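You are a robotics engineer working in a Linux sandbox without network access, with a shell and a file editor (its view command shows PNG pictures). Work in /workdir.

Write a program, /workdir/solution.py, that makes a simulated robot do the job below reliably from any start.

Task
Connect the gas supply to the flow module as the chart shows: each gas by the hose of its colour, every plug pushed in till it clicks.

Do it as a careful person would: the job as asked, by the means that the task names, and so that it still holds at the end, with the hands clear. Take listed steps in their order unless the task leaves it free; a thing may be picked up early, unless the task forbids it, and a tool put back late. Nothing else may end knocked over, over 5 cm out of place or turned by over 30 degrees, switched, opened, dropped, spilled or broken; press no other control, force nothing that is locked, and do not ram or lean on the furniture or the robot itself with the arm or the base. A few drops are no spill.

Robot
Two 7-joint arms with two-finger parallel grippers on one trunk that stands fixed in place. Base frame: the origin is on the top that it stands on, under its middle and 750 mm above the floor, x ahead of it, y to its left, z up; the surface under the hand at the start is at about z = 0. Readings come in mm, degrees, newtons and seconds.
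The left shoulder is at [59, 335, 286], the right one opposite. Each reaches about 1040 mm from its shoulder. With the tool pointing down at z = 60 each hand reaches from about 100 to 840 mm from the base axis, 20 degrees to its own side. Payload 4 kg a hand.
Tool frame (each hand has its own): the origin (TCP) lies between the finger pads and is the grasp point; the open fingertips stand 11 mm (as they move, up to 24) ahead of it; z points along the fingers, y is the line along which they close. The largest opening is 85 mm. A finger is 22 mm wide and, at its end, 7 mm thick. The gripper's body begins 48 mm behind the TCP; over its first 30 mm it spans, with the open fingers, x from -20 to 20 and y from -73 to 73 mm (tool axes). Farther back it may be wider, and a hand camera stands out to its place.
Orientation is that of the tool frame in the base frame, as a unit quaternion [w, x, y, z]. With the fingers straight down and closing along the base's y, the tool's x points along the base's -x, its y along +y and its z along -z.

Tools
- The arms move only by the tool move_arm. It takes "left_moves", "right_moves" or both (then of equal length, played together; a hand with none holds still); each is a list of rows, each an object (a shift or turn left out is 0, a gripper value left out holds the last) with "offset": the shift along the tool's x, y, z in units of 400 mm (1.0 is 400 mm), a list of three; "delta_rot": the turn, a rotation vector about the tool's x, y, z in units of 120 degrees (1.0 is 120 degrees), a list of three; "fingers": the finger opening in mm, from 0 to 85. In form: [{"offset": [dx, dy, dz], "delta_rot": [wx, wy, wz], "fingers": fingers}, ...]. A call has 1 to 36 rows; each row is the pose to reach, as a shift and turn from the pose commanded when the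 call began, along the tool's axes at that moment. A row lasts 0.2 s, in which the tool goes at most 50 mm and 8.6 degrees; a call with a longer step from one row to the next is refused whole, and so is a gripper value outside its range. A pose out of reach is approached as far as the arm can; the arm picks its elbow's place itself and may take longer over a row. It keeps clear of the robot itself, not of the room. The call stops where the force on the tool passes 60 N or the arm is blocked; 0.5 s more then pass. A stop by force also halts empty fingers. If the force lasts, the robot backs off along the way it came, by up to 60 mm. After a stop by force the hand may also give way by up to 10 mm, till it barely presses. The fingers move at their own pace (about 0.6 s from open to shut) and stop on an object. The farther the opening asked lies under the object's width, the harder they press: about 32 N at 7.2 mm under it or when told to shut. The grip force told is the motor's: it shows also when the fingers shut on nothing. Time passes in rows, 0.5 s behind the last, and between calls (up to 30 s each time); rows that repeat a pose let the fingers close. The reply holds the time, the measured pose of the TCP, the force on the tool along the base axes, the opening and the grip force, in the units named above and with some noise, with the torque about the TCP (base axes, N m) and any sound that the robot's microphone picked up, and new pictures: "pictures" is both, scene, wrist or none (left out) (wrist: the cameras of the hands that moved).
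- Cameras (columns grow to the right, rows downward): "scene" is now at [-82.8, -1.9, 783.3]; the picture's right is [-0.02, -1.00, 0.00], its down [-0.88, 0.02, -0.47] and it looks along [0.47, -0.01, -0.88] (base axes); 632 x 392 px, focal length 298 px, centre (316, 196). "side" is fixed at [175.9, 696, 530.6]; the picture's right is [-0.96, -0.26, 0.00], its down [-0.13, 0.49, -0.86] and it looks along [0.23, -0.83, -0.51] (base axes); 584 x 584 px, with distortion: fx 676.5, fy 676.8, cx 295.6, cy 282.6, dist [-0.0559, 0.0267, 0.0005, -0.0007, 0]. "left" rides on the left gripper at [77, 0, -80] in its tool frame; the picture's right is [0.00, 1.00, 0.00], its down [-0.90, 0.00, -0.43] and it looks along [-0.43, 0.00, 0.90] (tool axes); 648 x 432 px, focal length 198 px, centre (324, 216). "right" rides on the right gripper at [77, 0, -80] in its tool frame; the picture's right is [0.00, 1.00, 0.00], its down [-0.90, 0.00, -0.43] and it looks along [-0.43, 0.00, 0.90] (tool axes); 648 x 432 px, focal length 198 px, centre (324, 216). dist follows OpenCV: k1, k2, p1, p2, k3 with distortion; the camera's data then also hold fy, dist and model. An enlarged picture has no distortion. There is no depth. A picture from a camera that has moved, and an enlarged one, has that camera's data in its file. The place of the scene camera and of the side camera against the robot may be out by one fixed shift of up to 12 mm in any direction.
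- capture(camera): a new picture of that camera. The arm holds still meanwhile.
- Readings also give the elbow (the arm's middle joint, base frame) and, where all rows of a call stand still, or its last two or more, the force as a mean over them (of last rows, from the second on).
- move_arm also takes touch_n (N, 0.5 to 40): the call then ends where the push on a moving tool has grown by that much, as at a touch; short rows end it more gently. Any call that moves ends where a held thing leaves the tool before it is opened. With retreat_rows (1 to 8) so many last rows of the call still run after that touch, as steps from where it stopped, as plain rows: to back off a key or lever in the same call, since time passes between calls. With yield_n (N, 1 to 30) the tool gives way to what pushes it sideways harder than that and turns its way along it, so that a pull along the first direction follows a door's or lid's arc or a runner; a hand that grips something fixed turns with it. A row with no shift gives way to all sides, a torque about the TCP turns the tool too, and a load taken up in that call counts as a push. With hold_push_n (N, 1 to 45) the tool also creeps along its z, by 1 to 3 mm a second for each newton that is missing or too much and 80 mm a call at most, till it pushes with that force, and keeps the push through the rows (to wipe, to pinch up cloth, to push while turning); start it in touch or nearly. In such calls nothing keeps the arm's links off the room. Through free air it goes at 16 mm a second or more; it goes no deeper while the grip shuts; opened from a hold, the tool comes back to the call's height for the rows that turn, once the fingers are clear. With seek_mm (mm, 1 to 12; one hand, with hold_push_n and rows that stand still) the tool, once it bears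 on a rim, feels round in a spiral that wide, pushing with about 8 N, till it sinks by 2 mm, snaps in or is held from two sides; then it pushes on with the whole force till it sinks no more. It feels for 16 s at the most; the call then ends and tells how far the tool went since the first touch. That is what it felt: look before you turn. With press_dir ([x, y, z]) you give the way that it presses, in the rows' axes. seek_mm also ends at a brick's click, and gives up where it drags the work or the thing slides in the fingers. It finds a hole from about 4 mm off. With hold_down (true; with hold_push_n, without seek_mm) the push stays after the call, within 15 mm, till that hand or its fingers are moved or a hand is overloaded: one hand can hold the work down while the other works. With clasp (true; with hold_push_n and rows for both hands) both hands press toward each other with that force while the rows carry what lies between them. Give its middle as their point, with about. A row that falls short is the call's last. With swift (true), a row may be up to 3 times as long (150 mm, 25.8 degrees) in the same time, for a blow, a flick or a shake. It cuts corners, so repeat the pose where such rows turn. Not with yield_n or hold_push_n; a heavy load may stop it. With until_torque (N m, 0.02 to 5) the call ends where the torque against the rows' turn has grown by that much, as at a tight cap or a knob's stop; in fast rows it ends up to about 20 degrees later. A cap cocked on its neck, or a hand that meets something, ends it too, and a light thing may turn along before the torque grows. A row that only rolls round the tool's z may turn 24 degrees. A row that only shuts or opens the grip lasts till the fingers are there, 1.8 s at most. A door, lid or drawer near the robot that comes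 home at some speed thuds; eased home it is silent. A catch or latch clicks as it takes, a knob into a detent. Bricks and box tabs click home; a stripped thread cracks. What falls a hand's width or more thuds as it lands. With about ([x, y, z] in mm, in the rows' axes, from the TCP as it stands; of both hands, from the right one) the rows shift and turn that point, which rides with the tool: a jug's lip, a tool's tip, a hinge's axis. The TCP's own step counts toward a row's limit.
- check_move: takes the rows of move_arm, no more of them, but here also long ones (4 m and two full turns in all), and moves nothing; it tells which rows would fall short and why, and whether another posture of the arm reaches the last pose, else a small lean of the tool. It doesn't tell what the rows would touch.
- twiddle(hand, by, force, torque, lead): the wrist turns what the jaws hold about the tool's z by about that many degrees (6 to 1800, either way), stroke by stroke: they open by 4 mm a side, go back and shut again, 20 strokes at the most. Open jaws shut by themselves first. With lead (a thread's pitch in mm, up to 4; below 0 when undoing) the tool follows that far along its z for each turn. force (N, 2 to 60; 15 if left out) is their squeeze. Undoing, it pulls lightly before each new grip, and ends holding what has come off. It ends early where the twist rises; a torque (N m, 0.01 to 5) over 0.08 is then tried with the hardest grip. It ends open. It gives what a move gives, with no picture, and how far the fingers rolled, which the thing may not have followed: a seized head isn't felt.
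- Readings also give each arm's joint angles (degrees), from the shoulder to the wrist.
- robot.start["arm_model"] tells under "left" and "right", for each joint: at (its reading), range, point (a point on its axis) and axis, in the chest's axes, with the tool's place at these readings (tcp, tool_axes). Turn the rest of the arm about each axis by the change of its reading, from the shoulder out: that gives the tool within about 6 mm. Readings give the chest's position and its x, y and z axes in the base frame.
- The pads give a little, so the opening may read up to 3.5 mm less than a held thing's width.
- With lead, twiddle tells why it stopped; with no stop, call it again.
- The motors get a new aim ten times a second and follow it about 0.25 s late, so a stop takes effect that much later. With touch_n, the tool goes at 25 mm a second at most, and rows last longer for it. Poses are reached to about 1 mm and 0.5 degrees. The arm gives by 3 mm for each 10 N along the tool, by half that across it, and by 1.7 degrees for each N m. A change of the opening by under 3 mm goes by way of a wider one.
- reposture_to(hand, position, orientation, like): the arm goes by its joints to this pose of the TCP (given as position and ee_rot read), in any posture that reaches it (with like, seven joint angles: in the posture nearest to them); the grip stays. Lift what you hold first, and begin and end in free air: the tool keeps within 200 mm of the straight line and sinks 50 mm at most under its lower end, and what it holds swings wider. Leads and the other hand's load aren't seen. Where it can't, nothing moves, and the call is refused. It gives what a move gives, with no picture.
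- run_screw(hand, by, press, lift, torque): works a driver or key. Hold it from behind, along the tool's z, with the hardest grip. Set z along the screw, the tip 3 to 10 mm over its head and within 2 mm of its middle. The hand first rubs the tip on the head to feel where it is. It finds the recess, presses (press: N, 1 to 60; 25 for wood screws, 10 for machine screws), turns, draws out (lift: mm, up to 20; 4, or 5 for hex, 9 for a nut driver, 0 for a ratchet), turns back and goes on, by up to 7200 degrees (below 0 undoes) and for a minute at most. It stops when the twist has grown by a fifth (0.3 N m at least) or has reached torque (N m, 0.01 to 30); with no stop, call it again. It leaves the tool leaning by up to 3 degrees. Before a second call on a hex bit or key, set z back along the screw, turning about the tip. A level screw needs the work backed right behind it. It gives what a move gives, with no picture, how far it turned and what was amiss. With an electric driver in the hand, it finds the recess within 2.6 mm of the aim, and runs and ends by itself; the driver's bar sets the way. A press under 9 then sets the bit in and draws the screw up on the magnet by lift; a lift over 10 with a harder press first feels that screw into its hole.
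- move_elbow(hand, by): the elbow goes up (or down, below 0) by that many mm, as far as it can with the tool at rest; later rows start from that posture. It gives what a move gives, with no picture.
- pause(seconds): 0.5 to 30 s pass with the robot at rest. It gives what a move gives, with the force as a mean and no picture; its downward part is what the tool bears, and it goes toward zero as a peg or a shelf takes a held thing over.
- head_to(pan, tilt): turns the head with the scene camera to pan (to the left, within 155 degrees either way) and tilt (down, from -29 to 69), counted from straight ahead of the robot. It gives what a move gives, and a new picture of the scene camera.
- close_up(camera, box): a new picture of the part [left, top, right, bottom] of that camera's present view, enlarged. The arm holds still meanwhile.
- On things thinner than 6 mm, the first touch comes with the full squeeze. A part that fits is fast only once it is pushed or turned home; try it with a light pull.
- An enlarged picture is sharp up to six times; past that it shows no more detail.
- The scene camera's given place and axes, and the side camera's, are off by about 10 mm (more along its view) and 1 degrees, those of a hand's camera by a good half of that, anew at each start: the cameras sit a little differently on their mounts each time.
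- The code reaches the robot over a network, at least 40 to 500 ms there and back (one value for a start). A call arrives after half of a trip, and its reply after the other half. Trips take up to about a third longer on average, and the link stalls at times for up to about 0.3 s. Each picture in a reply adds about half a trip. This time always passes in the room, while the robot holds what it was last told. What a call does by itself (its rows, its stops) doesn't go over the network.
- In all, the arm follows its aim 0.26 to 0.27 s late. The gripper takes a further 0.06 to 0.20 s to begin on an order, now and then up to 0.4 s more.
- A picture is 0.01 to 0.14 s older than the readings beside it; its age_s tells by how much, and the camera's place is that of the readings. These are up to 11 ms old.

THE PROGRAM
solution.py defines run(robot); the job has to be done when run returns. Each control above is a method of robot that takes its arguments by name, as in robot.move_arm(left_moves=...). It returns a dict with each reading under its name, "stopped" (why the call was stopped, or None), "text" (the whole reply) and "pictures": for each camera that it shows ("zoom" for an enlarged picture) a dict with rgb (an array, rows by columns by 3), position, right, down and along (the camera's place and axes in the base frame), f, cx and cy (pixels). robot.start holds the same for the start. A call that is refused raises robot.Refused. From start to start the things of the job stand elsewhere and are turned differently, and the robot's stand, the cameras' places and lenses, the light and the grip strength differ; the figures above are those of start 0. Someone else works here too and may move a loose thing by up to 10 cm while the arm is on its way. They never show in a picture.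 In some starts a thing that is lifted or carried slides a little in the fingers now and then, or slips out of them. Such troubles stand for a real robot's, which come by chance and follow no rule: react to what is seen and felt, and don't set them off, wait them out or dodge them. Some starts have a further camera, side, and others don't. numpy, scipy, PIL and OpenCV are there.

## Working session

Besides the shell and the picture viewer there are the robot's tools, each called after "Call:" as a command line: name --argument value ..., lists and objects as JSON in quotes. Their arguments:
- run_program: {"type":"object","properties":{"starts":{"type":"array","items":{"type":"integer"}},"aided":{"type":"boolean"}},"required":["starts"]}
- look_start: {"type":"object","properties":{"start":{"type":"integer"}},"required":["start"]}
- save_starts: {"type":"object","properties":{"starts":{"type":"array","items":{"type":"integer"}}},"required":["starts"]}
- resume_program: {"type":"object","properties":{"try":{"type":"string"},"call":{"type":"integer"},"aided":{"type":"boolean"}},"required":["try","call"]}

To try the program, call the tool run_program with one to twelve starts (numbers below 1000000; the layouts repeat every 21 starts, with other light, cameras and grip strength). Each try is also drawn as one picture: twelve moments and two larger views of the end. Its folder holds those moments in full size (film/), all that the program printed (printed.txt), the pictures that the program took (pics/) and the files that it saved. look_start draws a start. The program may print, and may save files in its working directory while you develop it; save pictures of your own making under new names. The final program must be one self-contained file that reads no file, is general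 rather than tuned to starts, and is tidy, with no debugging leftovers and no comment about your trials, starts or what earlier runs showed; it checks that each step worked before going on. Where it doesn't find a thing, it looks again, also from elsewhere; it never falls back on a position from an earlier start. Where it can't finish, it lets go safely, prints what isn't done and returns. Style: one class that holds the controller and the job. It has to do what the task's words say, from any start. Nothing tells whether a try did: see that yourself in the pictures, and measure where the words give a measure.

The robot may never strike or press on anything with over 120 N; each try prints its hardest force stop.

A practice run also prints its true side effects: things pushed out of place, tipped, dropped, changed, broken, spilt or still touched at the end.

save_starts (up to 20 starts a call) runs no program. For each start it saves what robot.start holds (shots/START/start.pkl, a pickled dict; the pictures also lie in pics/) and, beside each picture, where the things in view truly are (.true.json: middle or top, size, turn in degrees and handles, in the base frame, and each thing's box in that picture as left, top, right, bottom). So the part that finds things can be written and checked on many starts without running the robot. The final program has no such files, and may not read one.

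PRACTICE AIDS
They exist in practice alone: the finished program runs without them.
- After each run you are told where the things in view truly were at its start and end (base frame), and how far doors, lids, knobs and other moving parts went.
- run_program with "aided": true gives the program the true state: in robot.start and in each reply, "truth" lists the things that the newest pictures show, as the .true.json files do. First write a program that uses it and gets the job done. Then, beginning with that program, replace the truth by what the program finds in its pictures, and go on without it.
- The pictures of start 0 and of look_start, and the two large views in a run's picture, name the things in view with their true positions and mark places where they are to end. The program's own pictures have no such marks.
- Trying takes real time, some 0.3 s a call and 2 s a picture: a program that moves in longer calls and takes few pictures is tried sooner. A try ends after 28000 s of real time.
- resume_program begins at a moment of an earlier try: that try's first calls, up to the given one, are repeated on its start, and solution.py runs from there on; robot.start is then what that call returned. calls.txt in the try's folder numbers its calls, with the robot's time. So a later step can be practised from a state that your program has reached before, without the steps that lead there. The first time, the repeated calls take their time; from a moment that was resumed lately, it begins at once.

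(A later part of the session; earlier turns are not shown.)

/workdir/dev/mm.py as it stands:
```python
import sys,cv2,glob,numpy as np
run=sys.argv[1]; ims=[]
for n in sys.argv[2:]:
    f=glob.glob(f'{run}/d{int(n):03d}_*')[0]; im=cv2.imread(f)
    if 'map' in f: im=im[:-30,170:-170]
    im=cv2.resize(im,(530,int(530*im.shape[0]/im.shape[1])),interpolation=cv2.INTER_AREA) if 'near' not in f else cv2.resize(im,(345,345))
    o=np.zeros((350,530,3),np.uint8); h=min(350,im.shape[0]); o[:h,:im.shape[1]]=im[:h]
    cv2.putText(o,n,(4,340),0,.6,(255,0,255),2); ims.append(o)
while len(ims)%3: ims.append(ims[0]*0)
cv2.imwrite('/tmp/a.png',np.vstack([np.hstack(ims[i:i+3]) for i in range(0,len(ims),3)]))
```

```bash
cd /workdir/dev; python lg.py ../runs/008_start16; echo; python lg.py ../runs/008_start7 0 760; cat ../runs/009_start7/log.txt | cut -c1-200 | head -50
```

```text
42 s0l10 red(384,80,-71)>01 R r0 y-31 c-0.6 d001 | ref 2.64 | h[-2.5 -1.1 22.7 20.7] | h[-2.5 -1.1 22.7 20.7] | push T | INS True | 
71 s1l9 red(351,64,-65)>13 R r0 y-65 c0.3 d003 | ref 0.33 | h[2.3 -1.1 20.4 11.1] | h[2.7 -1.1 19.9 10.5] | push T | INS True | 
102 s2l8 green(289,-45,-90)>03 R r0 y-90 c0.8 d005 | ref 0.29 | h[2.8 -0.9 20.4 12.2] | h[2.8 -0.8 20.4 11.8] | push T | INS True | 
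133 s3l7 blue(346,-104,85)>10 L r0 y85 c0.7 d007 | ref 0.28 | h[-0.5 -1.3 20. 10.7] | h[-0.2 -1.4 19.5 10.7] | push T | INS True | 
164 s4l6 brown(234,-114,87)>11 L r0 y87 c0.9 d009 | ref 0.29 | h[-0.2 -1.4 20.4 11.7] | h[-0.7 -1.3 21. 10.9] | push T | INS True | 
194 s5l5 brown(188,-24,94)>00 L r0 y94 c1.1 d011 | ref 0.56 | h[-0.5 -1.4 20.1 13.4] | h[-0.2 -1.4 19.8 13.4] | push T | INS True | 
226 s6l4 blue(392,-104,96)>02 L r174 y33 c1.7 d013 | touch 4.7 | LAID 191,62,150,-39 | 
250 s6l4 yellow(117,-2,-83)>04 R r-0 y-113 c4.4 d014 | ref 5.89 | h[1.2 -1.1 21.3 18.6] | h[1.5 -1. 21. 19.] | push T | INS True | 
284 s7l3 blue(270,-60,-91)>02 R r174 y-1 c4.9 d016 | take False 16.2 | 
300 s7l3 yellow(76,-12,-87)>12 R r104 y-100 c5.0 d017 | touch 4.4 | LAID 160,180,151,-114 | 
326 s7l3 yellow(115,84,-114)>12 R r0 y-114 c1.1 d018 | ref 0.38 | h[4.5 -1.1 19.3 11.7] | h[4.7 -1. 19.2 7.7] | push T | INS True | 
357 s8l2 green(251,-50,-74)>14 L r114 y106 c4.8 d020 | STOP None  {left: ([-21.9, -132.6, -0.9, 9. , -0.2, 0.])} {left: [0.0, 0.6, -0.5]} | STOP None  {left: ([-19. , -125.6, 3.6, 8.4, -0.1, 0.4])} {left: [0.6, -0.4, -0.6]} | touch inf | LAID 250,205,149,96 | 
382 s8l2 blue(281,-41,-41)>02 L r114 y-14 c4.2 d021 | joints left [-90.8, -35.8, -146.6, 125.7, -40.8, 29.5, 169.6] | joints left [-93.0, -37.6, -149.6, 126.8, -43.9, 26.3, 172.5] | joints left [-93.4, -37.8, -149.5, 126.1, -43.9, 27.2, 172.3] | LAID 221,-299,149,66 | 
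407 s8l2 blue(249,-192,91)>02 L r-0 y71 c3.4 d022 | ref 3.50 | h[-4.5 -1.2 17.9 7.2] | joints left [-129.5, -26.5, -151.9, 127.8, -23.5, 23.8, 175.8] | joints left [-135.1, -30.1, -158.1, 128.0, -24.3, 18.5, 176.5] | h[-3.7 -1.2 16.9 8.4] | joints left [-137.9, -30.5, -160.8, 126.9, -20.2, 17.6, 173.1] | STOP  it sank and bears again, or is held from two sides; the commanded pose is now th  {left: ([15.1, -0.5, 1. , -0.1, -2.4, 0.2])} {left: [-0.9 | joints left [-139.9, -32.0, -160.6, 122.2, -19.3, 23.3, 173.7] | push F['[7.2, 0.0, 1.0]'] | ok None heard snap {left: ([3.2, 0.3, -2.1, -0.3, -2.2, 0.2])} {left: [-26.9, -1.4, 6.2]} | joints left [-141.0, -33.1, -160.8, 119.8, -18.9, 26.6, 174.3] | push T | INS True | joints left [-140.9, -33.1, -160.7, 119.9, -19.0, 26.5, 174.4] | STOP None  {left: ([12.7, -0.6, 1.3, 0.2, 1.8, -0.5])} {left: [0.1, 0.1, 0.8]} | joints left [-134.4, -22.3, -152.7, 113.6, -12.0, 41.9, 168.5] | 
443 s9l1 green(252,64,-137)>14 L r154 y103 c5.2 d024 | STOP  the arm was blocked; the commanded pose is now the measured one  {left: ([21.2, -66.1, 8.4, 0.5, -11.9, -1.])} {left: [11.0, -14.7, -0.2]} | STOP  the arm was blocked; the commanded pose is now the measured one  {left: ([18.2, -65.8, 11. , -0. , -12.4, -0.6])} {left: [11.4, -15.2, -0.6 | joints left [-123.4, -64.8, -86.4, 144.5, -75.2, 83.8, 168.4] | touch inf | joints left [-123.7, -64.5, -86.3, 144.6, -75.0, 83.8, 168.7] | joints left [-123.8, -64.2, -86.8, 144.6, -76.1, 84.2, 169.0] | STOP None  {left: ([-7.2, 8.7, -0.8, 0.4, 2.4, 1.3])} {left: [1.4, 0.0, 0.1]} | LAID 290,250,148,98 | push F['[400.8 247.2 58.8 0.7 10.6 -0.5]'] | STOP None  {right: ([18. , -3.6, -0.7, -1. , 1.5, 0.4])} {right: [-1.2, -0.2, -0.4]} | PRESS (0, 0) 1.600000000000004 | push F['[401.2 109.2 59.8 0.6 10.8 -0.2]'] |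 STOP None  {right: ([15.6, -0.8, 0.7, -0.6, 1.3, 0.5])} {right: [0.3, 0.4, 0.4]} | PRESS (0, 3) 5.200000000000006 | INSPECT 0 False [1.6, 0.8, 0.2, 5.2, 0.4] d025_insp.jpg | 
499 s9l1 green(273,80,-129)>14 R r194 y-70 c5.4 d026 | LAID 252,343,150,-85 | STOP None  {right: ([-12. , 325.4, -212. , -80.5, 4.5, 0.2])} {right: [-0.1, -0.7, 1.5]} | INSPECT 0 True [1.0, 0.8, 0.4, 0.6, 0.2] d027_insp.jpg | INSPECT 1 True [0.6, 0.8, 1.0, 0.6, None] d028_insp.jpg | 
528 s9l1 green(290,162,-67)>14 L r64 y118 c4.8 d029 | STOP None  {left: ([6.1, 2.4, -0.3, -0.2, 0.1, -0.1])} {left: [0.8, 0.9, -0.3]} | 
537 s9l1 green(293,160,-74)>14 L r34 y111 c4.2 d030 | STOP None  {left: ([103.5, 19.3, 0.1, -44.8, -0.1, -0.3])} {left: [3.9, 1.2, 0.4]} | STOP None  {left: ([99.8, 16.7, 4.5, -42.8, 0.1, -0.3])} {left: [4.2, 0.7, 0.4]} | touch inf | STOP None  {left: ([6.3, 1.1, -1.3, -0.2, -1. , -0.8])} {left: [17.3, -2.6, -9.6]} | LAID 236,183,149,135 | 
562 s9l1 green(228,114,-90)>14 L r114 y76 c4.5 d031 | NOT in reach (array([237.5, 226.7, 23.6, 76.5, 0. , 0.]),) | 
569 s9l1 green(228,114,-90)>14 R r114 y-108 c5.6 d032 | LAID 293,285,152,-111 | 
595 s9l1 green(250,178,-115)>14 R r0 y-115 c2.7 d033 | ref 3.77 | touch 2.4 | hNone w13.9 | ok None heard pop {right: ([2.5, -0.5, 0.4, -0. , 0. , 0.1])} {right: [-0.6, -0.5, 0.0]} | touch 4.1 | LAID 138,165,151,0 | INSPECT 0 True [None, 0.8, 0.4, 0.6, 0.2] d035_insp.jpg | 
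628 s8l2 brown(234,223,27)>00 R r-0 y17 c0.5 d036 | ref 0.19 | h[0.1 -1.2 20.8 11.9] | h[-0.2 -1.1 21.1 11.5] | push T | INS True | 
654 s9l1 green(192,138,-57)>14 R r0 y-57 c1.9 d038 | ref 0.52 | h[2. -1.1 20.1 12.7] | h[2.1 -1. 19.9 11.7] | push T | INS True | INSPECT 0 True [0.8, 0.8, 0.2, 0.4, 0.2] d040_insp.jpg | INSPECT 1 True [0.6, 1.0, 0.6, 0.6, 0.0] d041_insp.jpg

joints right [68.3, 29.3, 15.5, 103.8, -6.6, 36.4, 169.3] | 
45 s0l10 red(372,24,-84)>01 R r0 y-54 c-0.8 d001 | ref 2.06 | h[0.8 -1.4 20.4 18.7] | h[0.9 -1.3 20.3 18.7] | push T | INS True | 
76 s1l9 red(331,20,-75)>13 R r0 y-75 c0.6 d003 | ref 0.62 | h[2.1 -1.2 18.8 11.3] | h[2.8 -1.1 18.1 11.5] | push T | INS True | 
108 s2l8 blue(353,-157,62)>10 L r0 y62 c0.7 d005 | ref 0.20 | h[1.3 -0.2 18.7 11.7] | h[1.9 -0.3 17.9 11.9] | push T | INS True | 
141 s3l7 blue(317,-120,45)>02 L r0 y45 c0.2 d007 | ref 0.15 | h[1. -0.1 18.8 11.7] | h[1.4 -0.2 18.3 11.7] | push T | INS True | 
172 s4l6 brown(264,-172,62)>11 L r0 y72 c1.5 d009 | ref 0.40 | h[3. 0. 18.6 12.8] | h[3.4 -0.2 18.2 12.8] | push T | INS True | 
205 s5l5 yellow(149,6,-55)>04 R r-0 y-65 c2.8 d011 | ref 2.48 | h[-2. -1.5 19.2 12.7] | h[-1.1 -1.4 18.2 13.5] | push T | INS True | 
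237 s6l4 brown(231,-120,66)>00 L r34 y66 c3.7 d013 | LAID 250,-255,151,98 | 
266 s6l3 brown(246,-217,97)>00 L r0 y97 c0.6 d014 | ref 0.32 | h[0.2 0. 19.3 12.6] | h[0.9 -0.1 18.6 13.] | push T | INS True | 
299 s7l3 green(197,-64,-52)>03 R r74 y-61 c5.0 d016 | LAID 233,149,148,-100 | 
327 s7l3 green(210,74,-96)>03 R r0 y-96 c1.3 d017 | ref 0.56 | hNone w14.0 | LAID 302,-16,152,0 | 
357 s7l3 green(329,-19,-24)>03 R r0 y-24 c0.4 d019 | ref 0.08 | h[0.3 -1.6 20. 13.2] | h[0.9 -1.4 19.3 13.6] | push T | INS True | 
387 s8l2 yellow(75,70,-137)>12 R r0 y-137 c1.5 d021 | ref 0.59 | h[4.3 -1.3 18.4 11.1] | h[4.6 -1.1 18.2 11.3] | push T | INS True | joints right [-150.8, -15.3, -162.0, 123.6, -6.5, 33.3, 173.5] | 
421 s9l1 green(235,-76,-62)>14 R r204 y-71 c6.0 d023 | STOP None  {right: ([7.4, -5.7, -0.3, -0.1, 0.8, 0.5])} {right: [9.2, -9.2, 1.3]} | touch 7.6 | LAID 241,207,151,-90 | 
447 s9l1 green(261,-32,-93)>14 R r184 y-38 c5.7 d024 | touch 3.2 | take False 23.6 | 
462 s9l1 green(260,-33,-92)>14 L r194 y124 c7.0 d025 | STOP None  {left: ([26.6, -83. , 4.5, 16.5, -2.2, -0.7])} {left: [17.9, -17.1, 0.4]} | STOP None heard pop {left: ([13.3, -66.9, 5.7, 15.6, -0.3, -0.])} {left: [-0.1, 0.1, 0.6]} | touch inf | LAID 250,204,151,110 | INSPECT 0 True [0.6, 0.2, 0.2, None, 0.2] d026_insp.jpg | 
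492 s8l2 green(358,68,-28)>03 R r0 y-28 c0.2 d027 | ref 0.88 | hNone w14.1 | LAID 316,0,150,-0 | 
518 s8l2 green(316,-4,-13)>03 R r0 y-13 c0.4 d029 | ref 0.04 | h[2.4 -1.4 18.8 14.] | h[2.8 -1.3 18.4 14.4] | push T | INS True | 
547 s9l1 green(257,-42,-105)>14 R r174 y-78 c6.0 d031 | LAID 250,315,150,-89 | 
574 s9l1 green(327,122,-60)>14 R r64 y-45 c3.9 d032 | LAID 190,194,149,-13 | 
598 s9l1 green(265,172,-12)>14 R r0 y-2 c1.0 d033 | ref 0.66 | h[0.8 -1.4 20.2 10.5] | STOP None  {right: ([-24.7, 25.3, 10.3, -0.8, 0.5, -0.6])} {right: [0.1, 0.0, -0.5]} | joints right [-170.6, -15.1, -174.1, 143.5, -0.4, 10.6, 175.9] | INS False | STOP None  {right: ([49. , -37.5, 0.8, -0.3, -1.2, -0.5])} {right: [0.4, 0.0, 0.1]} | joints right [-164.8, -14.5, -171.9, 145.2, -0.2, 9.7, 172.3] | STOP None  {right: ([48.1, -35.6, 49.1, -0.3, -1.7, -0.5])} {right: [0.7, 0.8, -0.4]} | joints right [-164.5, -15.0, -172.0, 144.9, -0.3, 10.1, 172.0] | touch inf | joints right [-164.5, -14.8, -171.9, 144.7, -0.3, 10.5, 172.0] | joints right [-164.5, -14.8, -172.0, 144.7, -0.3, 10.5, 172.1] | joints right [-147.6, -3.9, -155.4, 139.3, 0.6, 26.9, 171.2] | LAID 321,-276,150,-0 | 
627 s9l1 green(387,-262,-50)>14 R r144 y-18 c0.7 d035 | joints right [-133.3, -28.9, -158.3, 138.9, -37.1, 17.5, 169.9] | joints right [-138.2, -31.9, -164.9, 139.9, -41.6, 11.8, 173.8] | joints right [-138.0, -32.0, -164.6, 139.7, -41.3, 12.3, 173.7] | STOP None  {right: ([44.2, -10.4, 1.5, 3.2, -0.3, -0.4])} {right: [-0.7, -0.3, -0.7]} | joints right [-92.9, -33.0, -128.5, 144.8, -63.3, 28.6, 175.4] | STOP None  {right: ([33.8, -5.8, 5.1, 2.2, -0.1, -0.5])} {right: [0.7, -0.4, -0.2]} | joints right [-84.8, -36.4, -120.6, 145.0, -66.4, 33.7, 175.7] | touch inf | joints right [-84.8, -36.0, -120.4, 145.2, -66.0, 33.7, 175.6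] | joints right [-84.8, -36.2, -120.5, 145.1, -66.2, 33.7, 175.6] | LAID 177,-142,150,-26 | 
649 s9l1 green(314,-192,-20)>14 R r34 y-24 c3.6 d036 | joints right [-115.5, -29.2, -133.1, 136.8, -45.1, 30.4, 175.1] | joints right [-127.6, -30.1, -149.4, 138.7, -46.6, 20.5, 175.1] | joints right [-137.4, -32.3, -161.3, 139.5, -47.2, 13.5, 175.4] | joints right [-136.8, -32.3, -160.3, 139.2, -46.4, 14.7, 174.9] | STOP None  {right: ([88.5, -0.3, -0.9, -13.3, -0.1, -0.2])} {right: [0.2, -1.5, 0.8]} | joints right [-127.6, -26.8, -157.0, 145.1, -45.2, 14.3, 175.3] | STOP None  {right: ([85.9, 0.3, 3.1, -12.8, -0.6, -0.4])} {right: [-0.3, 0.0, -0.6]} | joints right [-127.4, -26.9, -156.9, 145.0, -44.8, 14.9, 175.3] | touch inf | joints right [-126.6, -26.7, -156.1, 144.8, -44.1, 15.4, 174.5] | joints right [-126.7, -26.7, -156.2, 144.8, -44.1, 15.4, 174.6] | LAID 233,-179,150,-17 | 
670 s9l1 green(285,-168,-57)>14 R r154 y-117 c7.8 d037 | STOP  the arm was blocked; the commanded pose is now the measured one  {right: ([25.8, -61.3, -1.2, 2.4, 9. , 5.])} {right: [3.2, -13.1, 0.9]} | STOP  the arm was blocked; the commanded pose is now the measured one  {right: ([28. , -59.4, -0.1, 3.9, 8.7, 5.4])} {right: [2.0, -13.6, 1.7]} | touch inf | STOP None  {right: ([-5.1, 9.7, 3.2, 0.3, -1.9, -0.5])} {right: [0.8, 0.1, 0.0]} | LAID 301,75,153,-100 | 
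697 s9l1 green(248,-67,-96)>14 R r214 y-10 c6.6 d038 | STOP  the arm was blocked; the commanded pose is now the measured one  {right: ([33. , 36.4, 3. , 0.5, 5.3, 0.8])} {right: [7.8, 12.4, -7.6]} | joints right [-125.2, -35.4, -171.0, 116.9, -10.9, 15.2, 176.5] | STOP  the arm was blocked; the commanded pose is now the measured one  {right: ([31.2, 34.4, 6.9, 0.1, 6. , 1.1])} {right: [8.2, 12.0, -6.6]} | joints right [-127.2, -34.9, -173.6, 118.3, -6.1, 13.2, 171.8] | touch inf | joints right [-127.2, -34.8, -173.7, 118.4, -6.1, 13.2, 171.8] | joints right [-127.0, -35.1, -173.9, 117.8, -6.0, 13.6, 171.7] | STOP None  {right: ([-3.4, -9.5, 2.3, -0.7, -0.1, -0.1])} {right: [-0.4, 0.7, -0.8]} | joints right [-123.5, -21.0, -169.1, 115.5, -3.4, 30.2, 169.4] | LAID 345,4,151,33 | STOP None  {right: ([8.1, 2.6, 1.1, 0.5, -1.1, -0.2])} {right: [-22.0, -0.5, 7.8]} | push F['[403. 58.8 58.9 0.4 10.9 -0.3]'] | STOP None  {right: ([13.3, -2.3, -0.2, -0.5, 0.9, 0.4])} {right: [0.8, -0.9, 0.1]} | PRESS (0, 3) 7.20000000000001 | INSPECT 0 False [0.8, 0.4, 0.4, 7.2, 0.4] d039_insp.jpg | 
737 s9l1 green(243,-76,-100)>14 R r114 y2 c5.2 d040 | touch 4.2 | take False 23.7 | 
750 s9l1 green(243,-76,-106)>14 R r64 y-115 c5.9 d041
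park left 5.2 [360. 500. 340.  95. -15.  -0.] [-91.  26. -75.  89.  10.  87. 100.] [ 46. 510. 665.] None
park right 15.3 [ 360. -500.  340.  -95.  -15.   -0.] [-90.  26. -75.  89.  10.  87. 101.] [  50. -508.  668.] None
clock: 15.3
left_position: [360.0, 500.4, 340.0]
left_ee_rot: [0.087, 0.732, -0.669, 0.096]
left_ft_force: [0.2, 0.7, -0.9]
left_moment: [0.02, -0.01, 0.0]
left_grip_width: 85.4
left_grip_force: 0.1
left_joint angles: [-90.8, 25.8, -75.3, 89.2, 10.3, 86.8, 100.3]
left_elbow: [47.2, 507.3, 664.9]
right_position: [359.9, -499.8, 339.9]
right_ee_rot: [-0.089, 0.731, 0.67, 0.096]
right_ft_force: [0.0, -0.3, -0.5]
right_moment: [-0.01, 0.01, -0.04]
right_grip_width: 85.1
right_grip_force: 0.1
right_joint angles: [-90.5, 25.8, -75.0, 89.1, 10.2, 87.0, 100.6]
right_elbow: [50.1, -507.8, 667.7]
chest position: [-0.1, -0.2, 285.7]
chest axes: [[1.0, 0.0, 0.0], [0.0, 1.0, 0.0], [0.0, 0.0, 1.0]]
head pan, tilt: [4.9, 68.3]
survey right 20.6 [265.  -0. 376.  -0.  -5.  -0.] [ 10.  26. -72.  79.  19.  94. 101.] [ 237. -310.  670.] None
hover right 26.4 [330.  20. 135. -90.  12.  -0.] [ 30.  44. -45.  91.  36.  72.   4.] [ 316. -192.  592.] None
low right 28.5 [331.  20.  97. -90.  12.   0.] [ 31.  47. -43.  92.  38.  68.   2.] [ 328. -176.  573.] None
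stand right 32.1 [ 349. -319.   94.   -0.   12.   -0.] [-50.  40. -77. 142.  77.  44.  94.] [ 226. -543.  608.] None
near right 33.6 [ 373. -318.   61.   -0.   12.    0.] [-43.  46. -68. 140.  88.  45.  87.] [ 272. -542.  582.] None
up right 35.3 [ 365. -317.  150.    0.   12.   -0.] [-59.  37. -89. 134.  60.  51. 111.] [ 175. -546.  628.] None
survey right 39.2 [265.   0. 375.   0.  -5.   0.] [ 10.  25. -71.  79.  19.  93. 101.] [ 235. -309.  669.] None
hover right 48.5 [ 250. -100.  135. -170.   12.   -0.] [  2.  34. -59. 118.  25.  54. -64.] [ 287. -333.  636.] None
low right 50.6 [ 249.  -98.   95. -170.   12.    0.] [  7.  38. -53. 121.  29.  48. -68.] [ 317. -307.  622.] None
stand right 56.0 [ 351. -272.   94.   -0.   12.    0.] [-39.  55. -89. 141.  80.  64.  78.] [ 317. -554.  535.] None
near right 57.5 [ 373. -273.   63.    0.   12.   -0.] [-36.  60. -82. 139.  87.  65.  78.] [ 346. -552.  502.] None
up right 59.3 [ 364. -273.  149.    0.   12.    0.] [-46.  51. -99. 133.  67.  69.  92.] [ 274. -568.  556.] None
survey right 62.7 [265.   0. 375.   0.  -5.   0.] [ 10.  25. -71.  79.  19.  93. 102.] [ 235. -307.  667.] None
hover right 70.5 [ 200.  100.  135. -120.   12.    0.] [ 45.  46. -46.  86.  28.  72. -36.] [ 280. -121.  580.] None
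low right 72.5 [ 202.   99.   94. -120.   12.   -0.] [ 45.  50. -44.  88.  30.  68. -37.] [ 293. -107.  558.] None
stand right 76.6 [347. 248.  95.   0.  12.   0.] [ 48.  65. -57.  62.  64.  78.  80.] [324. -54. 469.] None
near right 78.1 [372. 247.  63.   0.  12.  -0.] [ 46.  69. -57.  60.  66.  76.  82.] [337. -57. 443.] None
up right 79.8 [365. 246. 151.  -0.  12.   0.] [ 47.  62. -59.  56.  61.  83.  86.] [318. -68. 488.] None
survey right 82.9 [264.   0. 375.  -0.  -5.  -0.] [ 10.  26. -72.  79.  20.  93. 101.] [ 237. -309.  669.] None
hover right 86.7 [ 300. -150.  135.   50.   12.   -0.] [-25.  30. -78. 136.  55.  36. 136.] [ 240. -426.  654.] None
low right 89.0 [ 300. -150.   95.   50.   12.   -0.] [-14.  31. -62. 140.  67.  28. 126.] [ 261. -389.  649.] None
stand right 91.5 [ 350. -225.   95.    0.   12.    0.] [-12.  25. -47. 138.  63.  27.  93.] [ 229. -372.  670.] None
near right 93.0 [ 372. -226.   61.   -0.   12.    0.] [ -5.  31. -36. 138.  79.  23.  79.] [ 271. -356.  647.] None
up right 94.7 [ 365. -226.  152.   -0.   12.   -0.] [-29.  21. -65. 131.  45.  38. 111.] [ 187. -412.  677.] None
survey right 98.4 [265.   0. 375.  -0.  -5.  -0.] [ 10.  25. -70.  79.  19.  93. 102.] [ 234. -310.  668.] None
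hover right 105.5 [130.  -0. 135. -90.  12.  -0.] [ 44.  37. -54. 109.  32.  64. -23.] [ 249. -159.  622.] None
low right 107.6 [129.   1.  95. -90.  12.   0.] [ 47.  42. -50. 111.  36.  59. -27.] [ 256. -137.  604.] None
stand right 111.5 [ 352. -318.   95.   -0.   12.   -0.] [-51.  52. -88. 141.  79.  60.  90.] [ 256. -591.  548.] None
```

```bash
cd /workdir/dev; ls ../runs/008_start16 | head -60 | tr '\n' ' '; python mm.py ../runs/008_start16 1 5 9 15 21 27 31 35 39
```

```text
calls.txt d001_map.jpg d002_near.jpg d003_map.jpg d004_near.jpg d005_map.jpg d006_near.jpg d007_map.jpg d008_near.jpg d009_map.jpg d010_near.jpg d011_map.jpg d012_near.jpg d013_map.jpg d014_map.jpg d015_near.jpg d016_map.jpg d017_map.jpg d018_map.jpg d019_near.jpg d020_map.jpg d021_map.jpg d022_map.jpg d023_near.jpg d024_map.jpg d025_insp.jpg d026_map.jpg d027_insp.jpg d028_insp.jpg d029_map.jpg d030_map.jpg d031_map.jpg d032_map.jpg d033_map.jpg d034_near.jpg d035_insp.jpg d036_map.jpg d037_near.jpg d038_map.jpg d039_near.jpg d040_insp.jpg d041_insp.jpg film film.png log.txt pics printed.txt solution.py 
```

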